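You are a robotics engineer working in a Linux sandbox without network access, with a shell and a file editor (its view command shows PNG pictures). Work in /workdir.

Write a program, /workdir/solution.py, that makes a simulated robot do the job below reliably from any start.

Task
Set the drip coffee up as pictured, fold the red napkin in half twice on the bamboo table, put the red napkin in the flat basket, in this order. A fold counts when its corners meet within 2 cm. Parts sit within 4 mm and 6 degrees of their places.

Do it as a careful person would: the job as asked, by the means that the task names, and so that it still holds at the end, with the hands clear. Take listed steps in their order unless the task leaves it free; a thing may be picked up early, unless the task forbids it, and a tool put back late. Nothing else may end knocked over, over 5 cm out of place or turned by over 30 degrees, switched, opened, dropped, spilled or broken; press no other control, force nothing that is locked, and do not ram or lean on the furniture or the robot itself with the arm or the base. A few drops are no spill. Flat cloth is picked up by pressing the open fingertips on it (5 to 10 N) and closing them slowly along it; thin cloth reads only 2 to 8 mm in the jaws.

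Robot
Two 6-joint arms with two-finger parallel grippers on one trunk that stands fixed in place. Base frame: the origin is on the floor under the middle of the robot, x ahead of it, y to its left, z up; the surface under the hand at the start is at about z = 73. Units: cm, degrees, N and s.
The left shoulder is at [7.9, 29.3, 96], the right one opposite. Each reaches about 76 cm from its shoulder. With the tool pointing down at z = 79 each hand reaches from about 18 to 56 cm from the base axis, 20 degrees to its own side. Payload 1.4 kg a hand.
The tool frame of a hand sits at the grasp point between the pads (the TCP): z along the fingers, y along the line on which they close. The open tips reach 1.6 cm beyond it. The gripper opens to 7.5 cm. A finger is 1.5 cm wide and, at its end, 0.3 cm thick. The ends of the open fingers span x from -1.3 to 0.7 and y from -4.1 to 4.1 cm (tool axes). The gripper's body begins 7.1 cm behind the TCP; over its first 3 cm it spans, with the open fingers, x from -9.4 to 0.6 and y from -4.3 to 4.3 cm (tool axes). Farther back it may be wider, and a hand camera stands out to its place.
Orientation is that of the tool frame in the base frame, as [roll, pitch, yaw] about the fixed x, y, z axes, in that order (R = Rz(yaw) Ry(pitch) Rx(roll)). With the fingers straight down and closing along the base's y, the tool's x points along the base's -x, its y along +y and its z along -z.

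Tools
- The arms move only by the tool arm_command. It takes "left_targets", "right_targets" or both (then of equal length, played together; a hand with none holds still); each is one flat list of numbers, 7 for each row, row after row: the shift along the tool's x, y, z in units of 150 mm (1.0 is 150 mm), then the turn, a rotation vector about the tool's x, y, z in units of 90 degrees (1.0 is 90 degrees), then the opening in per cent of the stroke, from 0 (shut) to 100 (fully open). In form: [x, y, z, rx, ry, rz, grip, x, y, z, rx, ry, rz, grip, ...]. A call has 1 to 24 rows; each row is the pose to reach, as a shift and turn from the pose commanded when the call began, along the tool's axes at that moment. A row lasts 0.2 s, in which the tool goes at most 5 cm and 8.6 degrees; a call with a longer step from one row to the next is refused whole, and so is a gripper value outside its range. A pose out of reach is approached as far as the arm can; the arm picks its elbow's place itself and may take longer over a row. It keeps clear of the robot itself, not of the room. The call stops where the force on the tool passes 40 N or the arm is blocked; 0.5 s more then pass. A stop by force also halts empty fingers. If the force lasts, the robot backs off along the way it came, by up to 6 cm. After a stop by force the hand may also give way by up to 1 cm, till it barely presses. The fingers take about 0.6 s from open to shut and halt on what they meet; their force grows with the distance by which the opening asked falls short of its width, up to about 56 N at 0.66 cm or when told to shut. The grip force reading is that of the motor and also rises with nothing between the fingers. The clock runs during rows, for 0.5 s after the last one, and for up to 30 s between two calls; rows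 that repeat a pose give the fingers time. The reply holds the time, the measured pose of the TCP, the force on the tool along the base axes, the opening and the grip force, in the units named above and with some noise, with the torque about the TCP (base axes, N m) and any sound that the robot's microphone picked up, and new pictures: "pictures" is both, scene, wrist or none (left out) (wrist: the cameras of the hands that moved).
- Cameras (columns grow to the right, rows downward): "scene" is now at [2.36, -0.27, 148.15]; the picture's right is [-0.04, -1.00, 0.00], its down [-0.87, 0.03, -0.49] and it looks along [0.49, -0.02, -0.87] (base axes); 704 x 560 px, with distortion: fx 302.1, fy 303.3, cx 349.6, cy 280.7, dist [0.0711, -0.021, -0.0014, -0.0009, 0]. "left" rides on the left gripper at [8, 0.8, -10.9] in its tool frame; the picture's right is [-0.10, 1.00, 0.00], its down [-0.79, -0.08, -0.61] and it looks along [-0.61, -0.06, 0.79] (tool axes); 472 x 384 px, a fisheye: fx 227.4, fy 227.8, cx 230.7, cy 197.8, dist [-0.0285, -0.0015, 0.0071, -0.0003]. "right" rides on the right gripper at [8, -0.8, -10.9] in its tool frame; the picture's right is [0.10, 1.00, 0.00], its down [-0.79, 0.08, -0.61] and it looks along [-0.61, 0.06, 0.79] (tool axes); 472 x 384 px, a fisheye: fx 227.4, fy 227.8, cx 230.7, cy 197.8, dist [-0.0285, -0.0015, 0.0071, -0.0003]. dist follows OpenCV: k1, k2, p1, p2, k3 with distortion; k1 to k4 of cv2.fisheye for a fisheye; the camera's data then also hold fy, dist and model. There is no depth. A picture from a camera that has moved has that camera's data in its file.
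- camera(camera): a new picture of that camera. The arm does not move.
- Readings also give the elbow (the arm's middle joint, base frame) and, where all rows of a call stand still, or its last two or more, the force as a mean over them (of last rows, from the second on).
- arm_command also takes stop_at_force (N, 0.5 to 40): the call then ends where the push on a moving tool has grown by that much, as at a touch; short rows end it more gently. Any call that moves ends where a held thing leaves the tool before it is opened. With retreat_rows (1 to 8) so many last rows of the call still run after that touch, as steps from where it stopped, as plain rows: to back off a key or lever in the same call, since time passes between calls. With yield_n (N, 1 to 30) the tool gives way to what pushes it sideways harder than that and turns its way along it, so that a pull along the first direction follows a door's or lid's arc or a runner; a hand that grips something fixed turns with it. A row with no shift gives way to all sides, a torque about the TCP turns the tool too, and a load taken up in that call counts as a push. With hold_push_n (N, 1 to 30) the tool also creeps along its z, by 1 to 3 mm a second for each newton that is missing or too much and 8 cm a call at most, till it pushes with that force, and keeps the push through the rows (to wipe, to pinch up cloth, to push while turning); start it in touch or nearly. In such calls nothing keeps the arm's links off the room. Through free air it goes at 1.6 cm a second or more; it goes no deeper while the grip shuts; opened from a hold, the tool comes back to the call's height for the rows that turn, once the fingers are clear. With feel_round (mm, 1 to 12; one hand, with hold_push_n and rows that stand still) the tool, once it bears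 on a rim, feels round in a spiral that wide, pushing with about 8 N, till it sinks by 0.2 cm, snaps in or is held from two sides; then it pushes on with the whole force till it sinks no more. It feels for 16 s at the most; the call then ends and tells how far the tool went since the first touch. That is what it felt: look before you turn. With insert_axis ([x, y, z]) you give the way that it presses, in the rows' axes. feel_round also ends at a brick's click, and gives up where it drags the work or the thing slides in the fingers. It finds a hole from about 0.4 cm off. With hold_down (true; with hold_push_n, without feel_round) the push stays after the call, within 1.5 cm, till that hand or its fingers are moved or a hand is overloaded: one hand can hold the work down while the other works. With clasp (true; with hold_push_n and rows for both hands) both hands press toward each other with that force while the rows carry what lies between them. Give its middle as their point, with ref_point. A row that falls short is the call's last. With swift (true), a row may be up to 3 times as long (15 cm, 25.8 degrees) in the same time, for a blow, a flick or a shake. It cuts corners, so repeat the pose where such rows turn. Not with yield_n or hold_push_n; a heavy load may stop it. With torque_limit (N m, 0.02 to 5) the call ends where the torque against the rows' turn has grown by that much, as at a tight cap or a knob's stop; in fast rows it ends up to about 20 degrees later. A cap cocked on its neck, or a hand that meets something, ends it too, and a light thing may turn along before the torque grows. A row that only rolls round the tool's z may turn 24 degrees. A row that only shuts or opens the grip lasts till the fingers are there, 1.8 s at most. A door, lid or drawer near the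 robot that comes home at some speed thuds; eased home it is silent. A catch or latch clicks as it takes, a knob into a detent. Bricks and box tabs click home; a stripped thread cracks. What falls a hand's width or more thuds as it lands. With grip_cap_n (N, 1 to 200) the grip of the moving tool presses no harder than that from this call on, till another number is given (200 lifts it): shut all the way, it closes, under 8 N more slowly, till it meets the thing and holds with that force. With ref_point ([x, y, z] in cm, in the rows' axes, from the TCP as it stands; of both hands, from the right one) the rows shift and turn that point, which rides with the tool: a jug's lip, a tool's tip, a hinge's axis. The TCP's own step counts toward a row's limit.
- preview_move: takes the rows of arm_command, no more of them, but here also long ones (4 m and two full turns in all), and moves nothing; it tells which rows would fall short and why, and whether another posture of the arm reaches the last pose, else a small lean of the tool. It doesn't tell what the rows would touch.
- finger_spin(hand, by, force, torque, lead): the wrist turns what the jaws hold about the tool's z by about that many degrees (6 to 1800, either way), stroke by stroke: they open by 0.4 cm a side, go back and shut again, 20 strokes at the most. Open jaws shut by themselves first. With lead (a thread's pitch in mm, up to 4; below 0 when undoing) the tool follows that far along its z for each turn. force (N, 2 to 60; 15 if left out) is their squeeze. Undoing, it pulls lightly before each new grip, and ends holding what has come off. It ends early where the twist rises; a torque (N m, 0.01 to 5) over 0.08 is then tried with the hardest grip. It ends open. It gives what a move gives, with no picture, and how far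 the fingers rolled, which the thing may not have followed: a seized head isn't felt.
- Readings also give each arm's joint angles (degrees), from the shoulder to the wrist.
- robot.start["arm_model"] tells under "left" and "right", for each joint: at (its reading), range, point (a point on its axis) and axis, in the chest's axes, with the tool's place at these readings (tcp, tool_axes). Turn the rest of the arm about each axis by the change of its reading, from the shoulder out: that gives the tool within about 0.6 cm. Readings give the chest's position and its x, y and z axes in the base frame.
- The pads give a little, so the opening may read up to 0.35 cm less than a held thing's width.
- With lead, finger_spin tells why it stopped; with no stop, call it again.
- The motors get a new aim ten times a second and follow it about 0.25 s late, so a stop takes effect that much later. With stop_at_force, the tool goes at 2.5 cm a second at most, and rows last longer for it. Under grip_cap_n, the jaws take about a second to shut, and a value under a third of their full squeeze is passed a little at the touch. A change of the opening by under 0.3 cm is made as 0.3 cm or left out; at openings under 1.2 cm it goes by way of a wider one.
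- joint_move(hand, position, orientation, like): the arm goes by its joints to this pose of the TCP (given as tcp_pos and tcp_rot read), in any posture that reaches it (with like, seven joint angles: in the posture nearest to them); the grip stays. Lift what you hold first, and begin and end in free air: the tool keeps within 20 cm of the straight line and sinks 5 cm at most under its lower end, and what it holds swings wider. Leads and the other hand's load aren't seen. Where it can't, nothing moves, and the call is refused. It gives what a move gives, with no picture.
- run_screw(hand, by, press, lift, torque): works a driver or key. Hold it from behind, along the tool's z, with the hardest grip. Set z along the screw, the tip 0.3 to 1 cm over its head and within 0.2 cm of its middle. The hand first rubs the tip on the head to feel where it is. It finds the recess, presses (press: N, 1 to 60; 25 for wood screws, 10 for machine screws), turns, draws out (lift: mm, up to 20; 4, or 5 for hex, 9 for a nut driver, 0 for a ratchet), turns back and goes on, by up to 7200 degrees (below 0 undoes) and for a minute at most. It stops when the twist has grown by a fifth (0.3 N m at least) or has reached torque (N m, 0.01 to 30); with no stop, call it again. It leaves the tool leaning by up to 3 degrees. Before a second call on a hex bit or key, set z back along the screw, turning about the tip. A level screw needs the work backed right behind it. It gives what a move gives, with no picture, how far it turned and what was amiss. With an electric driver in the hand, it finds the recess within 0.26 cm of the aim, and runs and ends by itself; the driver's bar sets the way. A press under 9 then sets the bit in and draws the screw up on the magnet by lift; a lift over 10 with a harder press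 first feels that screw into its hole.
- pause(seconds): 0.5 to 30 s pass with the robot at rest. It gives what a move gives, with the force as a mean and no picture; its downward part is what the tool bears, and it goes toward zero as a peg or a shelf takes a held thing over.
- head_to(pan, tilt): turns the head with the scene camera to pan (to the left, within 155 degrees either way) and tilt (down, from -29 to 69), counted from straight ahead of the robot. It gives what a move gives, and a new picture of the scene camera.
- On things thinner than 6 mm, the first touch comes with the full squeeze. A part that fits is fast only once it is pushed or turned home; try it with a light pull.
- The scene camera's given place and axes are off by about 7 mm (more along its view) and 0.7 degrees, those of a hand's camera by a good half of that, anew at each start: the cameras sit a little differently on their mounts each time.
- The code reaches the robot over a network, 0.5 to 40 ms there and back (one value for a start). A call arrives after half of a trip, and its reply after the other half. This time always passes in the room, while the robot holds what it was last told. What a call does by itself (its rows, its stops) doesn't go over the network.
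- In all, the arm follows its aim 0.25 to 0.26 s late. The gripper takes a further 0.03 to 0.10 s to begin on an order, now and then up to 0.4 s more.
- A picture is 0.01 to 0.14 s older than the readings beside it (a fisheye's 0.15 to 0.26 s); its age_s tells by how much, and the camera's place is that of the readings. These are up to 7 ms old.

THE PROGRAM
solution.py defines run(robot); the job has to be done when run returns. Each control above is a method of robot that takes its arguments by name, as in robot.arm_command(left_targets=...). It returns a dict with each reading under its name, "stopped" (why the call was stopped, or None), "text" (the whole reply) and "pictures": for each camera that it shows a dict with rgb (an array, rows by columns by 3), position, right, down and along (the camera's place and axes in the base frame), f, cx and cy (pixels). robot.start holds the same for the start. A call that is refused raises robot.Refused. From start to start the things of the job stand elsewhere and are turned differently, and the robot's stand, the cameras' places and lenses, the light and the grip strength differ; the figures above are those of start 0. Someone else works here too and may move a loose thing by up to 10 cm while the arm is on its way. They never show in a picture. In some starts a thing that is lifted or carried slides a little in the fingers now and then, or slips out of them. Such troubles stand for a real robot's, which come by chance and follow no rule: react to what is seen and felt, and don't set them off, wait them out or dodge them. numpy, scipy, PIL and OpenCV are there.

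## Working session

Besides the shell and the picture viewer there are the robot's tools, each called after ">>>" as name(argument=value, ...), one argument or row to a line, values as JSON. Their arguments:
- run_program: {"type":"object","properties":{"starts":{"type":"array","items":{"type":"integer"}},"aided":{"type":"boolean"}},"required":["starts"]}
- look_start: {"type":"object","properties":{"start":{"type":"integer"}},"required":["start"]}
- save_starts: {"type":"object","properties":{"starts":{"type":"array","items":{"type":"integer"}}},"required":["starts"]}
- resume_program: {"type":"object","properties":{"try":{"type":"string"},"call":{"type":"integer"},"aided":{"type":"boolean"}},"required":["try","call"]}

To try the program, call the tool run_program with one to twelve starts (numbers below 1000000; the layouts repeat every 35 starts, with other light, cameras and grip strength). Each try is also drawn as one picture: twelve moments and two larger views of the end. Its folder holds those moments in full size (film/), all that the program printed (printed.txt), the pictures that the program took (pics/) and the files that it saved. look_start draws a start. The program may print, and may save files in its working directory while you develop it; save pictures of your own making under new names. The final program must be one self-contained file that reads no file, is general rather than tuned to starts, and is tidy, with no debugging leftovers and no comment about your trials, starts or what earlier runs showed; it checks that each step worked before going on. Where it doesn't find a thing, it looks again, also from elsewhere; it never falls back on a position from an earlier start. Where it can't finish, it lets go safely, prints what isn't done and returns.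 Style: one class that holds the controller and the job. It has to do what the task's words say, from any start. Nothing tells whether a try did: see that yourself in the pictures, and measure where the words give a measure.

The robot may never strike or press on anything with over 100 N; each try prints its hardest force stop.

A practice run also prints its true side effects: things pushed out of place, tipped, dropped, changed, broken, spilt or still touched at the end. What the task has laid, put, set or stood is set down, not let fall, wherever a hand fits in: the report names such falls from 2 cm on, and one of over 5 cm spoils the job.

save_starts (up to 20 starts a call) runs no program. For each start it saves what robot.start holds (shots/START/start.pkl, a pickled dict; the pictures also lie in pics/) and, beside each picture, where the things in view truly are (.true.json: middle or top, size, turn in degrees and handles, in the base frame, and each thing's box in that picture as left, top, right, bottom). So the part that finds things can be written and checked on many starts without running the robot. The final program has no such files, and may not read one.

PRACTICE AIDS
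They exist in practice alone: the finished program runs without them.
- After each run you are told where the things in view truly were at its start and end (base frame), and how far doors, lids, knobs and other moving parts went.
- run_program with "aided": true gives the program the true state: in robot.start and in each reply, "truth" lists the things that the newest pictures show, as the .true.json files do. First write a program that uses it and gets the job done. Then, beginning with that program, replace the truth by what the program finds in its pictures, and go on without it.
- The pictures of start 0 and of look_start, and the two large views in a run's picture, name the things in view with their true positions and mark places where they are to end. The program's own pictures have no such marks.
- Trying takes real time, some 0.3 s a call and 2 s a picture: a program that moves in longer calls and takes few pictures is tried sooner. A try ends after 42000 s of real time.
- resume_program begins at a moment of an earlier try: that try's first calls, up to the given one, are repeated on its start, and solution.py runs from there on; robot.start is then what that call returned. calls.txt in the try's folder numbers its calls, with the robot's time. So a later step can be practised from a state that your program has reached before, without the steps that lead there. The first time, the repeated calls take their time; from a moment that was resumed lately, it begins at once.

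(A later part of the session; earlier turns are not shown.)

```bash
cd /workdir; cat src/40_plan.py; cat tmp/plan2.py; cat tmp/f14.py tmp/rp.py tmp/ed.py
```

```text
# ---------------------------------------------------------------- room to move

# The coffee in the card's order: each part's support, its height on it, and how deep it dips in.
STACKING = {'tumbler': ('server', BOARD, 0.7), 'phin': ('tumbler', 7.25, 0.55), 'press': ('phin', 1.95, 4.15),
            'lid': ('phin', 5.4, 0.7), 'pot': ('server', BOARD, 0.7), 'tea': ('server', BOARD, 0.7)}
# How each part is held: its width in the jaws and the height of the fingertips on it.
GRIPS = {'tumbler': (5.5, 5.2), 'phin': (5.4, 3.5), 'press': (1.2, 2.7), 'lid': (1.45, 1.8),
         'pot': (4.1, 2.3), 'tea': (4.6, 2.3)}
PAD = np.array([-0.35, 0, 0.9])
TIPS = np.array([0.2, 0, TIP])
GRIP_FORCE = 35
LEANS = range(10, 57, 4)
# Flat things as rounded boxes: corner radius, bottom, top and half the straight lengths.
SLABS = {'server': [(2.07, 0, RING_TOP, 6.4, 4.7)], 'basket': [(1.5, 0, 2.4, 8.5, 8.5)],
         'napkin': [(0.1, 0, 0.1, 15, 15)], 'card': [(0.1, 0, 31, 5, 28)], 'table': [(0.1, -30, 0, 200, 200)]}
CARD = shift(8.3) @ turn(1, 28) @ shift(5)  # it leans back, close behind the server
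HAND_BALLS = np.array([[x, y, -8.2, 1.3] for x in (-0.6, -4.4, -6.4, -8.4) for y in (-3.9, -2, 0, 2, 3.9)]
                      + [[-4.4, 0, z, 3.3] for z in (-12, -17, -22)]
                      + [[8.7, 0.8, -12.2, 2.3], [8.7, -0.8, -12.2, 2.3], [5, 0, -13, 1.3], [2, 0, -13, 1.3]])
FINGER_BALLS = np.array([[0.7 - r - share * (2 - 2 * r + 0.86 * (TIP - z)), r, z, r] for share in (0, 0.5, 1)
                         for z, r in ((1.4, 0.2), (0, 0.3), (-1.5, 0.45), (-3, 0.75), (-4.5, 1.1), (-6, 1.3))])


def opening(width):
    return min(width + 2.2, STROKE)


def seat(name, poses):
    support, height, _ = STACKING[name]
    return poses[support] @ shift(*SEATS.get(name, (0, 0))[:2], height)


def supports(name):
    return {STACKING[name][0]} | supports(STACKING[name][0]) if name in STACKING else set()


def grip_pose(name, foot, yaw, lean):
    """The tool's pose for holding a part that stands upright at foot."""
    pose = tool_pose([0, 0, 0], yaw, lean)
    axis, lowest = carry(pose, PAD), carry(pose, [0.5, 0, TIP])
    return shift(*(foot - [axis[0], axis[1], lowest[2] - GRIPS[name][1]])) @ pose


def tips_pose(spot, yaw, lean, roll=0.0):
    """The tool's pose with its fingertips at a spot; a roll tilts it sideways."""
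    return shift(*spot) @ turn(2, yaw) @ turn(0, roll) @ turn(1, 180 - lean) @ shift(*-TIPS)


def distance(balls, name, pose):
    """The least distance of balls (x, y, z, radius in the last axis) from a thing."""
    points = carry(invert(pose), balls[..., :3])
    least = np.inf
    for radius, bottom, top, *straight in BODIES.get(name) or SLABS[name]:
        out = norm(np.maximum(abs(points[..., :2]) - (straight or 0), 0), axis=-1) - radius
        up = np.maximum(points[..., 2] - top, bottom - points[..., 2])
        gap = np.hypot(np.maximum(out, 0), np.maximum(up, 0)) + np.minimum(np.maximum(out, up), 0)
        least = min(least, (gap - balls[..., 3]).min())
    return least


def clearance(tools, gap, poses, spared=(), load=None):
    """The least distance of the hand from the things, over the given tool poses.

    load is a held part's name and pose in the tool. It and the fingers' ends may touch the spared things.
    """
    fingers = np.vstack([(FINGER_BALLS + [0, gap / 2, 0, 0]) * [1, side, 1, 1] for side in (1, -1)])
    ends, body = fingers[fingers[:, 2] > -2], np.vstack([fingers[fingers[:, 2] <= -2], HAND_BALLS])
    if load:
        rim = [[r * np.cos(a), r * np.sin(a), z] for r, bottom, top in BODIES[load[0]] for z in (bottom, top)
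               for a in np.arange(10) * np.pi / 5]
        ends = np.vstack([ends, np.column_stack([carry(load[1], rim), np.zeros(len(rim))])])
    balls = np.vstack([body, ends])
    balls = np.array([np.column_stack([carry(tool, balls[:, :3]), balls[:, 3]]) for tool in tools])
    return min(distance(balls[:, :len(body)] if name in spared else balls, name, pose)
               for name, pose in poses.items() if not (load and name == load[0]))


def outward(hand, point):
    """The level direction from a shoulder to a point."""
    way = np.array([point[0] - 6, point[1] + 30 * SIDE[hand], 0])
    return way / norm(way)


def best_yaw(hand, name, foot, lean, poses, spared, rise):
    """The merit and the yaw of the best way to come down on a part's place by rise."""
    options = [(-np.inf, 0.0)]
    for swing in range(-90, 91, 10):
        yaw = heading(outward(hand, foot)) + swing
        tools = [shift(z=z) @ grip_pose(name, foot, yaw, lean) for z in (0, rise / 2, rise)]
        slack = min(leeway(hand, tools[0]), leeway(hand, tools[2]))
        if slack > 2:
            room = clearance(tools, opening(GRIPS[name][0]), poses, spared)
            merit = min(room, 1.2) * 2 + min(room, 3) * 0.3 + min(slack, 10) / 8 - abs(swing) / 150
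            options.append((merit - 10 * (room < 0.4), yaw))
    return max(options)


def plan_part(name, poses, foot, leans=LEANS):
    """The best merit, hand, lean, and yaws for taking a part and setting it at foot; the merit is over 0 if it can be done."""
    others = {other: pose for other, pose in poses.items() if other != name}
    plans = []
    for hand, lean in itertools.product(SIDE, leans):
        down, yaw_down = best_yaw(hand, name, foot, lean, others, supports(name), STACKING[name][2] + 1)
        if down > -5:
            up, yaw_up = best_yaw(hand, name, poses[name][:3, 3], lean, others, supports(name), 4)
            plans.append((min(up, down) + 0.2 * max(up, down) - abs(lean) / 50, hand, lean, yaw_up, yaw_down))
    return max(plans, default=(-np.inf, None, 0, 0, 0))


def seating_merit(poses):
    """The merit of the hardest place to come down on, when the parts are set up in their order."""
    poses, merits = dict(poses), []
    for name in STACKING:
        del poses[name]
        merits.append(max(best_yaw(hand, name, seat(name, poses)[:3, 3], lean, poses, supports(name), 2)[0]
                          for hand, lean in itertools.product(SIDE, LEANS)))
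        poses[name] = seat(name, poses)
    return min(merits)


def free_spots(poses, cloth, edge):
    """Spots on the table within easy reach that keep off the things and the cloth, the roomiest first."""
    spots = np.array(list(itertools.product(np.arange(max(edge + 5, 30), 53, 2), range(-40, 10, 2), [TABLE])))
    rooms = [min(norm(cloth - spot, axis=1).min(), distance(np.append(spot, 5), 'server', poses['server']),
                 *(distance(np.append(spot, 0), name, pose) for name, pose in poses.items() if name in RINGS)) for spot in spots]
    return [spots[i] for i in np.argsort(rooms)[::-1] if rooms[i] > 4.5]


def plan_aside(name, poses, cloth, edge):
    """A free spot for a part, and the hand, lean and yaws for bringing it there."""
    others = {other: pose for other, pose in poses.items() if other != name}
    for foot in free_spots(others, cloth, edge)[:5]:
        merit, *plan = plan_part(name, poses, foot, range(-22, 57, 8))
        if merit > 0:
            return foot, *plan
    raise RuntimeError(f'there is no room to handle the {name}')


def ring_grip(way, poses):
    """The merit, hand, width and pose in the server's frame of the best grip round a ring for sliding it along way."""
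    grips = [(-np.inf,)]
    for (x, y, radius), hand, lean, swing in itertools.product(SEATS.values(), SIDE, range(16, 53, 6), range(-80, 81, 10)):
        foot, width = carry(way[0], [x, y, BOARD + 0.1]), 2 * (radius + RING_WALL)
        grip = invert(way[0]) @ tips_pose(foot, heading(outward(hand, foot)) + swing, lean)
        slack = min(leeway(hand, pose @ grip) for pose in way[::2])
        if slack > 3:
            room = clearance([pose @ grip for pose in way], opening(width), poses, ['server'])
            grips.append((min(room, 1.2) - 0.7 - 10 * (room < 0.7) + min(slack, 10) / 20 - lean / 200, hand, width, grip))
    return max(grips, key=lambda grip: grip[0])


def plan_slide(poses, cloth, wanted):
    """A short way for the empty server to where its seating merit is over wanted, and a grip for it; or None."""
    outline = np.array([[x, y, 1] for x in np.linspace(-6.4, 6.4, 7) for y in np.linspace(-4.7, 4.7, 4)])
    others, ways = {name: pose for name, pose in poses.items() if name not in ('server', 'table')}, []
    for x, y, angle in itertools.product(range(-8, 1), range(-6, 7, 3), range(-78, 79, 13)):
        way = [shift(x * share, y * share) @ poses['server'] @ turn(2, angle * share) for share in np.linspace(0, 1, 5)]
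        balls = np.array([np.column_stack([carry(pose, outline), np.full(len(outline), 2.07)]) for pose in way])
        if all(distance(balls[1:], name, pose) > min(1.0, distance(balls[0], name, pose)) for name, pose in others.items()) \
                and distance(np.column_stack([cloth, np.ones(len(cloth))]), 'server', way[-1]) > 0:
            big, pot, tea = (norm(carry(way[-1], [*ring[:2], 0])[:2] - [6, -30]) for ring in SEATS.values())
            effort = 0.4 * np.hypot(x, y) + abs(angle) / 15 + 3 * (np.hypot(x, y) > 4.5 or abs(angle) > 30)
            ways.append((max(2 * max(pot + 1, tea - 1) - big, 64) + effort, len(ways), way))
    for _, _, way in sorted(ways)[:6]:
        if seating_merit({**poses, 'server': way[-1]}) > wanted:
            merit, *grip = ring_grip(way, poses)
            if merit > 0:
                return way, *grip
    return None


def steps_between(start, end, stride, angle):
    change = untwist(invert(start) @ end)
    return int(np.ceil(max(norm(change[:3]) / stride, norm(change[3:]) / angle, 1e-6)))


def plan_route(hand, hands, goal, gap, poses, spared=(), load=None):
    """Waypoints that rise, cross and come down, as low as the things allow; and their clearance."""
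    def raised(pose, height, back):
        low, out = pose[2, 3], outward(hand, pose[:3, 3])
        pose = shift(*-back * out) @ shift(z=max(height - low, 0)) @ pose
        for _ in range(20):
            q = joints(hand, pose)
            step = (float(body_room(hand, q) < 2.5) - (q[2] < 30)) * out - [0, 0, q[3] > 85 and pose[2, 3] > low + 1]
            if not step.any():
                break
            pose = shift(*step) @ pose
        return pose

    def apart(tools):
        return min(room_between({**hands, hand: tool}) for tool in tools)

    start = hands[hand]
    wanted = min(2.5, clearance([start, goal], gap, poses, spared, load) - 0.1)
    lowest, routes = max(start[2, 3], goal[2, 3]), []
    for height, (back, aside) in itertools.product(np.arange(lowest, max(lowest + 5, 103), 2), ((0, 0), (5, 0), (10, 0), (0, 10))):
        way = [start, raised(start, height, 0), raised(shift(y=-aside * SIDE[hand]) @ goal, height, back), goal]
        if back or aside:
            way.insert(3, raised(goal, min(height, goal[2, 3] + 4), 0))
        tools = [blend(a, b, share) for a, b in zip(way, way[1:])
                 for share in np.linspace(0, 1, steps_between(a, b, 1.5, 6) + 1)[1:]]
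        over = [tool for tool in tools if min(norm((tool - end)[:2, 3]) for end in (start, goal)) > 1.5]
        room = min(clearance(tools, gap, poses, spared, load) - wanted,
                   clearance(over, gap, poses, (), load) - min(wanted, 1.5) if over else 0)
        room += min(0, min(leeway(hand, tool) for tool in tools) - 0.5)
        room += min(0, apart(tools[::2]) - min(2.5, apart([start, goal]) - 0.2))
        routes.append((room, way[1:]))
        if room >= 0:
            break
    room, way = max(routes, key=lambda route: route[0])
    return way, room + wanted
import sys,pickle,time;sys.path.insert(0,'/workdir/tmp')
from core import *
from lay import T
np.set_printoptions(precision=0,suppress=True,linewidth=200)
LY=pickle.load(open('/workdir/tmp/layouts.pkl','rb'))
def world(s):
    P=dict(LY[s]);P.pop('napkin',None)
    for n in STACKING: P[n]=seat(n,P)
    P['table']=shift(z=TABLE);P['card']=shift(*P['server'][:3,3])@CARD
    d=T(s);C=np.array(d['red napkin']['own_corners']);edge=d.get('bamboo table',{'top':[70]})['top'][0]-35.3
    return P,C,edge
if __name__=='__main__':
  for s in map(int,sys.argv[1:]):
    P,C,edge=world(s);H=side_frame(C[0],C[1]);t0=time.time()
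    print('layout',s,'edge',edge,'near',C[:2,:2].ravel())
    for hand in SIDE:
        for f in (1,-1):
            r=[ease(corner_aims(H,x,z,27,{hand:f}),P,level=[hand]*(z==0))[1:] for x,z in ((1.5,0),(8,31))]
            print('  pinch1',hand,f,[(t[hand],round(c,1)) for t,c in r])
    for th in (0,20,40):
        S=flat_frame([0,0],th-90);pts=np.array([[x,y,0] for x in (0,9,19) for y in (-15,-7,0,7,15)])
        S=shift(max(edge+2,26)-carry(S,pts)[:,0].min(),-10)@S
        while distance(np.column_stack([carry(S,pts),0*pts[:,0]]),'server',P['server'])<2.5 or S[1,3]<P['server'][1,3]+10: S=shift(y=1)@S
        out=[];g=None
        for x,z in ((-3,31),(18,11),(2,1)):
            _,g,c=ease(corner_aims(S,x,z,27,{'left':1,'right':1}),P,g);out.append((g['left'],g['right'],round(c,1)))
        print(' th',th,S[:2,3],*out)
        E=S@shift(7.2,-15)@turn(2,90)
        for fl,fr in itertools.product((1,-1),(1,-1)):
            out=[];g=None
            for x,z,lv in ((2,0,['left']),(6,31,[]),(18,11,[]),(2,1.5,[])):
                _,g,c=ease(corner_aims(E,x,z,10,{'left':fl,'right':fr}),P,g,lv);out.append(round(c,1))
                if z==0: out+=[g['left'],g['right']]
            print('    fold2',fl,fr,*out)
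    print(time.time()-t0)
# f14.py run:obs,obs ... zoomed wrist pictures / scene crops round the napkin
from rp import *
ims=[]
for a in sys.argv[2:]:
    run,obs=a.split(':');L=load(run.replace('_','_start'))
    for i in obs.split(','):
        e=L[int(i)];p=pic(e);im=p['rgb'][...,::-1]
        if e['cam']=='scene':
            u=project(p,carry(invert(camera_pose(p)),e['state']['truth']['red napkin']['centre'])).astype(int);im=cv2.resize(im[max(u[1]-54,0):u[1]+54,max(u[0]-60,0):u[0]+60],(300,270),interpolation=cv2.INTER_CUBIC)
        else: im=cv2.resize(im[40:265,110:360][::-1,::-1],(300,270),interpolation=cv2.INTER_CUBIC)
        cv2.putText(im,'%s:%d'%(run[4:],e['i']),(3,14),0,.5,(0,0,0),2);ims.append(im)
cv2.imwrite('/workdir/tmp/a.png',mont(ims,int(sys.argv[1])))
import pickle,cv2,numpy as np,sys,glob,copy
sys.path.insert(0,'/workdir/tmp')
import core as c
from core import *
from mont import mont
from shapefit import drawfit,NM
np.set_printoptions(precision=2,suppress=True,linewidth=170)
def load(run):
    L=[];f=open(glob.glob('/workdir/runs/'+run+'/log.pkl')[0],'rb')
    while True:
        try: L.append(pickle.load(f))
        except Exception: break
    return L
def pic(e): return dict(e['pic'],rgb=cv2.imdecode(e['png'],1))
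def job(e):
    j=Job.__new__(Job);j.__dict__.update(copy.deepcopy(e['state']));j.pictures={};return j
def show(j,cam,sc=2,names=None):
    p=j.pictures[cam];P={n:j.pose(n) for n in j.anchor}
    return drawfit(p,p['rgb'],j.eye(cam),P,sc,names)
def crop(j,cam,name,im,sc,half=110,z=3):
    u=project(j.pictures[cam],carry(invert(j.eye(cam))@j.pose(name),[0,0,z]))
    x,y=int(u[0]*sc),int(u[1]*sc);h=int(half*sc)
    im=cv2.copyMakeBorder(im,h,h,h,h,0);return im[max(y,0):max(y,0)+2*h,max(x,0):max(x,0)+2*h]
if __name__=='__main__':
    L=load(sys.argv[1]);name=sys.argv[2];ims=[];sc=float(sys.argv[3]);half=int(sys.argv[4])
    for a in sys.argv[5:]:
        raw=a.endswith('r');e=L[int(a.rstrip('r'))];j=job(e);j.observe(e['cam'],pic(e))
        im=show(j,e['cam'],sc,['basket'] if raw else None)
        if raw: im=cv2.resize(pic(e)['rgb'][...,::-1],None,fx=sc,fy=sc,interpolation=cv2.INTER_CUBIC)
        if name!='all': im=crop(j,e['cam'],name,im,sc,half)
        im=np.ascontiguousarray(im);cv2.putText(im,a,(5,20),0,.7,(0,255,255),2);ims.append(im)
    cv2.imwrite('/workdir/tmp/a.png',mont(ims,max(1,min(len(ims),1400//ims[0].shape[1]))))
import os
def sub(f,a,b,n=1):
    f=os.path.join('/workdir',f);s=open(f).read();assert a in s,(f,a);assert n==0 or s.count(a)==n,(f,a,s.count(a));open(f,'w').write(s.replace(a,b))
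```

```bash
cd /workdir; cat src/35_search.py; cd tmp; python3 seq.py 041 F1a srv pin; python3 seq.py 040 srv; ls ../runs | tail -50
```

```text
def table_tint(picture):
    planes = picture['planes'][picture['clear'] > 0]
    wood = planes[(planes[:, 0] > 0.8) & (planes[:, 1] < -0.15) & (planes[:, 1] > -0.5)]
    return np.median(wood, axis=0) * [0, 1, 1] if len(wood) > 500 else np.array([0, -0.33, 0.12])


def likeness(picture, pose, name, offsets):
    """How well a thing's colours match, from 0 to 1, for each of many offsets in the camera's frame."""
    angles = np.arange(6) * np.pi / 3
    spots = np.array([[r * np.cos(a), r * np.sin(a), *rest] for r, *rest in COLOURS[name] for a in angles])
    seen = sample(picture['planes'], project(picture, carry(pose, spots[:, :3]) + offsets[:, None]))
    miss = (seen - picture['tint'] - spots[:, 3:]) / [0.17, 0.13 if name == 'tea' else 0.06, 0.04]
    return np.exp(-(miss ** 2).sum(-1) / 4).mean(1)


def search_table(picture, camera, name):
    """Likely poses of a thing that stands anywhere on the table, the best match first."""
    step = 0.4 if name in BODIES else 0.8
    yaws = {'server': range(0, 180, 9), 'basket': range(0, 90, 9)}.get(name, [0])
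    tile = np.array(list(itertools.product(np.arange(-6, 6, step), np.arange(-6, 6, step), [0])))
    seen, finds = invert(camera), []
    for x, y in itertools.product(range(24, 80, 12), range(-60, 42, 12)):
        colour = likeness(picture, seen @ shift(x, y, TABLE), name, tile @ seen[:3, :3].T)
        grid, colour = tile[colour > 0.2], colour[colour > 0.2]
        for yaw in yaws if len(grid) else []:
            pose = shift(x, y, TABLE) @ turn(2, yaw)
            edges = unhidden_edges(name, {name: pose}, camera[:3, 3])
            edges = edges if name in BODIES else edges[edges[:, 9] == STEP]
            score = colour * match(picture, seen @ pose, edges, grid @ seen[:3, :3].T, 3.5 * step)
            for _ in range(2):
                best = np.argmax(score)
                finds.append((score[best], shift(*grid[best]) @ pose))
                score[norm(grid - grid[best], axis=1) < 3] = -1
    poses = []
    for score, pose in sorted(finds, key=lambda find: -find[0])[:200]:
        if score > 0.05 and all(norm(pose[:3, 3] - other[:3, 3]) > 2.5 for other in poses):
            poses.append(pose)
    return poses[:4] + [pose @ turn(2, 180) for pose in poses[:4] if name == 'server']


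def find_on_table(picture, camera, name):
    """The search's poses, fitted and scored, the best first."""
    def edges_at(pose):
        return unhidden_edges(name, {name: camera @ pose}, camera[:3, 3])

    finds, none = [], np.zeros((1, 3))
    for pose in search_table(picture, camera, name):
        pose = fit_edges(picture, invert(camera) @ pose, np.diag([0.4, 0.4, 0.05, 0.3, 0.3, 4]) ** 2, edges_at)[0]
        score = match(picture, pose, edges_at(pose), none) * likeness(picture, pose, name, none)
        finds.append((score[0], camera @ pose))
    return sorted(finds, key=lambda find: -find[0])


# The spots of the table at which pictures are read for cloth and for the table's edge.
PITCH = 0.2
GRID = np.dstack(np.meshgrid(np.arange(12, 85, PITCH), np.arange(-68, 58, PITCH), TABLE + 0.2, indexing='ij'))


def from_above(picture, camera):
    """The picture's planes at the grid's spots, with colours beyond the table's, and where they can be seen."""
    pixels = project(picture, carry(invert(camera), GRID))
    return sample(picture['planes'], pixels) - picture['tint'], sample(picture['clear'], pixels) > 0.9


def cloth_spots(picture, camera):
    """The spots that the largest patch of red and white check covers."""
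    planes, clear = from_above(picture, camera)
    light, blue, red = np.moveaxis(planes, 2, 0)
    pink = (blue + 0.7 * red > 0.135) & (light + 1.5 * red > 0.35) & clear
    check = cv2.blur((pink & (red > 0.08)).astype(np.float32), (11, 11)) > 0.2
    mask = pink & (cv2.dilate(check.astype(np.uint8), np.ones((13, 13), np.uint8)) > 0)
    count, labels = cv2.connectedComponents(mask.astype(np.uint8))
    return GRID[labels == 1 + np.argmax(np.bincount(labels[mask] - 1, minlength=1))] if count > 1 else GRID[:0, 0]


def cloth_corners(spots, yaw):
    """The corners of a patch, counter-clockwise from the near left as seen along yaw, and its frame."""
    (x, y), _, angle = cv2.minAreaRect(spots[:, :2].astype(np.float32))
    frame = shift(x, y, TABLE) @ turn(2, yaw + (angle - yaw + 45) % 90 - 45)
    return spots[np.argmax(carry(invert(frame), spots)[:, :2] @ np.sign(CORNERS[:, :2]).T, axis=0)], frame


def table_edge(picture, camera, y):
    """How far ahead the table begins near y."""
    light = np.median(from_above(picture, camera)[0][:, abs(GRID[0, :, 1] - y) < 22, 0], axis=1)[:150]
    return GRID[3 + np.argmax((light[6:] - light[:-6]) * light[6:] ** 2), 0, 0]
805 {'tests': 'oc'} ['Done.']
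   F1a #29 a  9 0-3 -0.2,-1.7, 0.1 | 1-2  0.8,-2.6, 0.2 
   srv #32 a  9 0-3  0.1,-1.6, 0.0 | 1-2  0.6,-3.1, 0.1 
   srv #63 a  9 0-3  0.1,-0.5, 0.0 | 1-2  1.6,-2.6, 0.8 | 2-3 -0.2, 1.0, 0.0 MAX 3.2 xy 3.0
   pin #69 a  9 0-3 -0.0,-0.1, 0.6 | 1-2 -0.5,-0.5, 0.3 | 2-3  0.2, 0.3, 1.1 MAX 1.4 xy 0.7
   srv #74 a 10 0-3 -0.4,-0.0, 0.0 | 1-2  0.4,-1.4, 0.2 | 2-3 -0.3, 0.7, 0.4 MAX 1.4 xy 1.4
   pin #80 a 13 0-3 -0.1, 0.0, 0.0 | 1-2  1.3,-1.3,-0.4 | 2-3 -1.0, 2.2, 0.4 MAX 2.5 xy 2.4
   srv #85 a 10 0-3 -0.2,-0.1, 0.1 | 1-2  1.8,-1.9, 0.1 | 2-3 -1.6, 2.6, 0.0 MAX 3.0 xy 3.0
806 {'tests': 'Lco', 'inset2': (2.8, 1.2)} ['the arm did not get to where it was sent', 'the arm did not get to where it was sent', 'the arm did not get to where it was sent', '                                              ^']
   F1a #37 a  7 0-3 -0.0,-1.0, 0.2 | 1-2  0.7,-2.2, 0.3 
   srv #40 a  8 0-3  0.1,-1.0, 0.2 | 1-2  0.9,-1.0, 0.1 
   srv #71 a 13 0-3  0.1,-0.1, 0.0 | 1-2  1.0,-0.4, 0.0 | 2-3 -1.3, 0.9, 0.1 MAX 1.7 xy 1.7
   pin #80 a 12 0-3  0.0, 0.2, 0.0 | 1-2  1.7,-1.2,-0.3 | 2-3 -2.0, 1.8, 0.3 MAX 2.7 xy 2.7
   srv #85 a  6 0-3  0.0, 0.1, 0.0 | 1-2  1.8,-1.4, 0.2 | 2-3 -2.1, 1.6, 0.0 MAX 2.7 xy 2.7
807 {'tests': 'FsLc', 'lift4': 0.1, 'deep3': 3.8} ['                                              ^']
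   F1a #37 a 10 0-3 -0.2,-0.7, 0.3 | 1-2  0.7,-2.1, 0.1 
   srv #40 a  8 0-3 -0.1,-0.6, 0.3 | 1-2  0.6,-2.3, 0.1 
   srv #71 a 19 0-3  0.1, 0.1, 0.1 | 1-2  0.7,-0.1,-0.7 | 2-3  0.7, 0.2, 1.0 MAX 1.4 xy 1.4
   pin #80 a 16 0-3  0.1, 0.1, 0.1 | 1-2  1.6,-0.6,-0.9 | 2-3 -0.5, 0.5, 1.2 MAX 1.9 xy 1.7
   srv #85 a 16 0-3  0.1, 0.1, 0.1 | 1-2  1.4,-0.5,-1.0 | 2-3 -0.4, 0.3, 1.3 MAX 1.8 xy 1.5
808 {'tests': 'oc'} ['Done.']
   F1a #31 a  8 0-3  0.2,-1.5, 0.2 | 1-2  0.8,-2.3, 0.3 
   srv #34 a  8 0-3  0.3,-1.6, 0.2 | 1-2  0.9,-3.5, 0.1 
   srv #65 a  1 0-3  0.4,-0.3, 0.0 | 1-2 10.4, 3.6, 1.1 | 2-3 -10.9,-4.9, 0.7 MAX 12.2 xy 12.2
   pin #71 a  3 0-3  0.1, 0.1, 0.8 | 1-2  9.6, 3.2, 2.7 | 2-3 -10.6,-4.1, 0.4 MAX 11.6 xy 11.5
   srv #76 a  3 0-3  0.1,-0.1, 0.5 | 1-2 10.1, 4.4, 1.3 | 2-3 -11.4,-4.7, 0.4 MAX 12.4 xy 12.4
   pin #82 a  6 0-3  0.2,-0.0, 0.1 | 1-2  9.4, 6.0, 1.0 | 2-3 -11.2,-5.8, 0.7 MAX 12.8 xy 12.8
   srv #87 a  5 0-3  0.1,-0.0, 0.4 | 1-2  9.9, 5.4, 0.9 | 2-3 -11.7,-5.2, 0.7 MAX 12.9 xy 12.9
811 {'tests': 'Lco', 'inset2': (2.8, 1.2)} ['the fingers did not catch the napkin', '                                              ^']
   F1a #31 a 10 0-3  0.6,-1.5, 0.5 | 1-2  1.4,-1.4, 0.5 
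   srv #34 a 10 0-3  0.8,-1.4, 0.4 | 1-2  1.6,-2.6, 0.1 
   srv #65 a  9 0-3 -0.3, 0.7, 0.0 | 1-2  5.4, 3.0,-0.5 | 2-3 -8.8,-2.3, 0.7 MAX 9.1 xy 9.1
   pin #74 a -4 0-3 -0.2, 0.8, 0.0 | 1-2  5.1, 3.0,-0.9 | 2-3 -8.5,-1.9, 1.3 MAX 8.8 xy 8.7
   srv #79 a -5 0-3 -0.2, 0.8, 0.0 | 1-2  5.6, 3.0,-0.7 | 2-3 -9.0,-1.7, 1.1 MAX 9.2 xy 9.2
   pin #85 a  0 0-3 -0.9, 1.2, 0.0 | 1-2  5.4, 2.8,-0.6 | 2-3 -9.1,-1.3, 1.0 MAX 9.2 xy 9.2
812 {'tests': 'FsLc', 'lift4': 0.1, 'deep3': 3.8} ['                                              ^']
   F1a #37 a  5 0-3 -0.3,-0.6, 0.1 | 1-2  0.6,-2.1, 0.4 
   srv #40 a  2 0-3 -0.2,-0.6, 0.1 | 1-2  0.8,-0.5, 0.1 
   srv #71 a  9 0-3  0.0, 0.8, 0.0 | 1-2 -0.6, 1.5, 0.2 | 2-3  0.4,-1.6, 0.2 MAX 2.4 xy 2.4
   pin #80 a 11 0-3 -0.0, 0.8, 0.0 | 1-2  1.1, 0.2,-0.3 | 2-3 -1.3,-0.3, 0.5 MAX 1.7 xy 1.6
   srv #85 a  7 0-3 -0.0, 0.7, 0.0 | 1-2  1.0, 0.3,-0.3 | 2-3 -1.2,-0.5, 0.5 MAX 1.7 xy 1.6
814 {'tests': 'oc'} ['                                              ^']
   F1a #37 a  8 0-3 -0.7,-1.0, 0.3 | 1-2  0.4,-2.3, 0.2 
   srv #40 a  9 0-3 -0.8,-1.0, 0.3 | 1-2  0.4,-2.7, 0.1 
   srv #71 a 10 0-3 -0.4, 0.1, 0.4 | 1-2  1.6,-2.5, 0.3 | 2-3 -1.5, 0.9, 0.4 MAX 3.0 xy 3.0
   pin #77 a 10 0-3 -0.5,-0.6, 1.6 | 1-2 -0.5,-0.6,-0.4 | 2-3 -0.2,-0.3, 1.4 MAX 1.8 xy 1.2
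   srv #82 a  6 0-3 -0.6,-0.2, 1.3 | 1-2  0.7,-1.4, 0.2 | 2-3 -1.2, 0.7, 0.9 MAX 1.7 xy 1.5
821 {'tests': 'Lco', 'inset2': (2.8, 1.2)} ['Done.']
   F1a #31 a 10 0-3 -0.6,-0.2, 0.5 | 1-2  0.8,-2.3, 0.1 
   srv #34 a 11 0-3 -0.5,-0.2, 0.4 | 1-2  1.0,-2.9, 0.1 
   srv #65 a  5 0-3 -0.6, 1.0, 0.0 | 1-2  2.0,-2.8, 1.4 | 2-3 -2.3, 0.7, 0.0 MAX 3.7 xy 3.5
   pin #74 a  4 0-3 -0.4, 1.2, 0.0 | 1-2  2.7,-1.6, 1.5 | 2-3 -3.2, 1.5, 0.0 MAX 3.5 xy 3.5
   srv #79 a -5 0-3 -0.6, 1.3, 0.0 | 1-2  2.9,-1.9, 1.9 | 2-3 -3.5, 1.3, 0.0 MAX 3.9 xy 3.8
   pin #85 a-12 0-3 -0.2,-0.6,-0.2 | 1-2 -0.5,-0.6, 2.3 | 2-3 -0.3,-0.4,-0.2 MAX 2.5 xy 1.3
   srv #90 a-12 0-3 -0.2,-1.2, 0.2 | 1-2 -0.1,-1.4, 1.8 | 2-3 -1.1,-0.0, 0.5 MAX 3.0 xy 1.9
826 {'tests': 'FsLc', 'lift4': 0.1, 'deep3': 3.8} ['                                              ^']
   F1a #31 a  7 0-3  0.3,-1.3, 0.5 | 1-2  0.7,-1.8, 0.2 
   srv #34 a  8 0-3  0.3,-1.4, 0.5 | 1-2  0.8,-0.7, 0.1 
   srv #65 a  6 0-3  0.5,-0.2, 0.0 | 1-2  3.1,-0.7, 0.4 | 2-3 -3.4, 1.5, 0.2 MAX 4.2 xy 4.2
   pin #74 a  6 0-3  0.5,-0.1, 0.0 | 1-2  3.1,-0.4, 0.4 | 2-3 -3.9, 1.6, 0.2 MAX 4.7 xy 4.7
   srv #79 a  6 0-3  0.5,-0.1, 0.0 | 1-2  2.9,-0.6, 0.4 | 2-3 -3.7, 1.7, 0.2 MAX 4.5 xy 4.5
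   pin #88 a  3 0-3  0.4, 0.2, 0.0 | 1-2  3.4,-0.4, 0.5 | 2-3 -4.7, 2.2, 0.1 MAX 5.5 xy 5.5
831 {'tests': 'oc'} ['                                              ^']
   F1a #37 a  7 0-3  0.4,-2.0, 0.0 | 1-2  1.5,-1.9, 0.1 
   srv #40 a  8 0-3  0.2,-2.0, 0.0 | 1-2  1.4,-1.6, 0.1 
   srv #71 a  8 0-3  0.8,-0.6, 0.0 | 1-2 -1.6,-1.0, 0.0 | 2-3  0.1, 1.3, 0.0 MAX 2.6 xy 2.6
   pin #77 a  8 0-3  0.1, 0.1, 0.7 | 1-2 -1.2,-1.1,-1.1 | 2-3  0.4, 0.4, 1.2 MAX 2.0 xy 1.6
   srv #82 a  7 0-3  0.6,-0.5, 0.4 | 1-2 -1.4,-0.3,-0.4 | 2-3  0.0, 0.2, 0.0 MAX 2.2 xy 2.1
834 {'tests': 'Lco', 'inset2': (2.8, 1.2)} ['                                              ^']
   F1a #37 a 11 0-3 -0.3,-0.7, 0.3 | 1-2  1.1,-1.5, 1.6 
   srv #40 a 11 0-3 -0.4,-0.7, 0.2 | 1-2  0.9, 0.1, 0.2 
   srv #71 a 18 0-3  0.3, 0.2, 0.0 | 1-2  2.7, 2.3,-0.3 | 2-3  1.5,-1.8, 0.5 MAX 4.2 xy 4.2
   pin #80 a  7 0-3  0.5, 0.4, 0.0 | 1-2  2.0, 1.1,-0.2 | 2-3  2.4,-0.2, 0.5 MAX 4.4 xy 4.4
   srv #85 a  2 0-3  0.2, 0.5, 0.0 | 1-2  1.5, 1.2, 0.0 | 2-3  1.7, 0.3, 0.3 MAX 3.6 xy 3.6
838 {'tests': 'FsLc', 'lift4': 0.1, 'deep3': 3.8} ['                                              ^']
   F1a #31 a  8 0-3 -0.2,-0.7, 0.7 | 1-2  0.8,-1.3, 0.6 
   srv #34 a  9 0-3 -0.2,-0.6, 0.7 | 1-2  0.6,-0.6, 0.3 
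   srv #65 a  5 0-3 -2.1, 1.8, 0.0 | 1-2 12.6, 8.6,-0.8 | 2-3 -15.3,-7.1, 1.6 MAX 17.0 xy 16.9
   pin #74 a  7 0-3 -2.0, 1.8, 0.0 | 1-2 10.9, 7.7, 0.7 | 2-3 -13.5,-6.1, 0.2 MAX 14.8 xy 14.8
   srv #79 a  1 0-3 -2.0, 1.7, 0.0 | 1-2 11.1, 7.9, 0.4 | 2-3 -13.7,-6.3, 0.6 MAX 15.0 xy 15.0
035_start671
035_start672
035_start674
035_start675
036_start700
036_start703
036_start705
036_start708
036_start718
036_start723
036_start724
036_start727
037_start735
037_start736
037_start737
037_start740
037_start741
037_start742
037_start744
037_start747
037_start751
037_start752
037_start756
037_start758
038_start770
038_start772
038_start773
038_start776
038_start777
038_start778
038_start779
038_start783
038_start786
038_start792
038_start796
038_start799
039_start744
040_start747
041_start805
041_start806
041_start807
041_start808
041_start811
041_start812
041_start814
041_start821
041_start826
041_start831
041_start834
041_start838Traceback (most recent call last):
  File "/workdir/tmp/seq.py", line 4, in <module>
    L=load(d.split('/')[-1]);o=open(d+'/out.txt').read();k=d.split('start')[-1];print(k,o.split('\n')[0][:90],[l[3:50] for l in o.split('\n') if l[:2]=='>>'][:8])
  File "/workdir/tmp/rp.py", line 9, in load
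    L=[];f=open(glob.glob('/workdir/runs/'+run+'/log.pkl')[0],'rb')
                ~~~~~~~~~~~~~~~~~~~~~~~~~~~~~~~~~~~~~~~~~~^^^
IndexError: list index out of range
```

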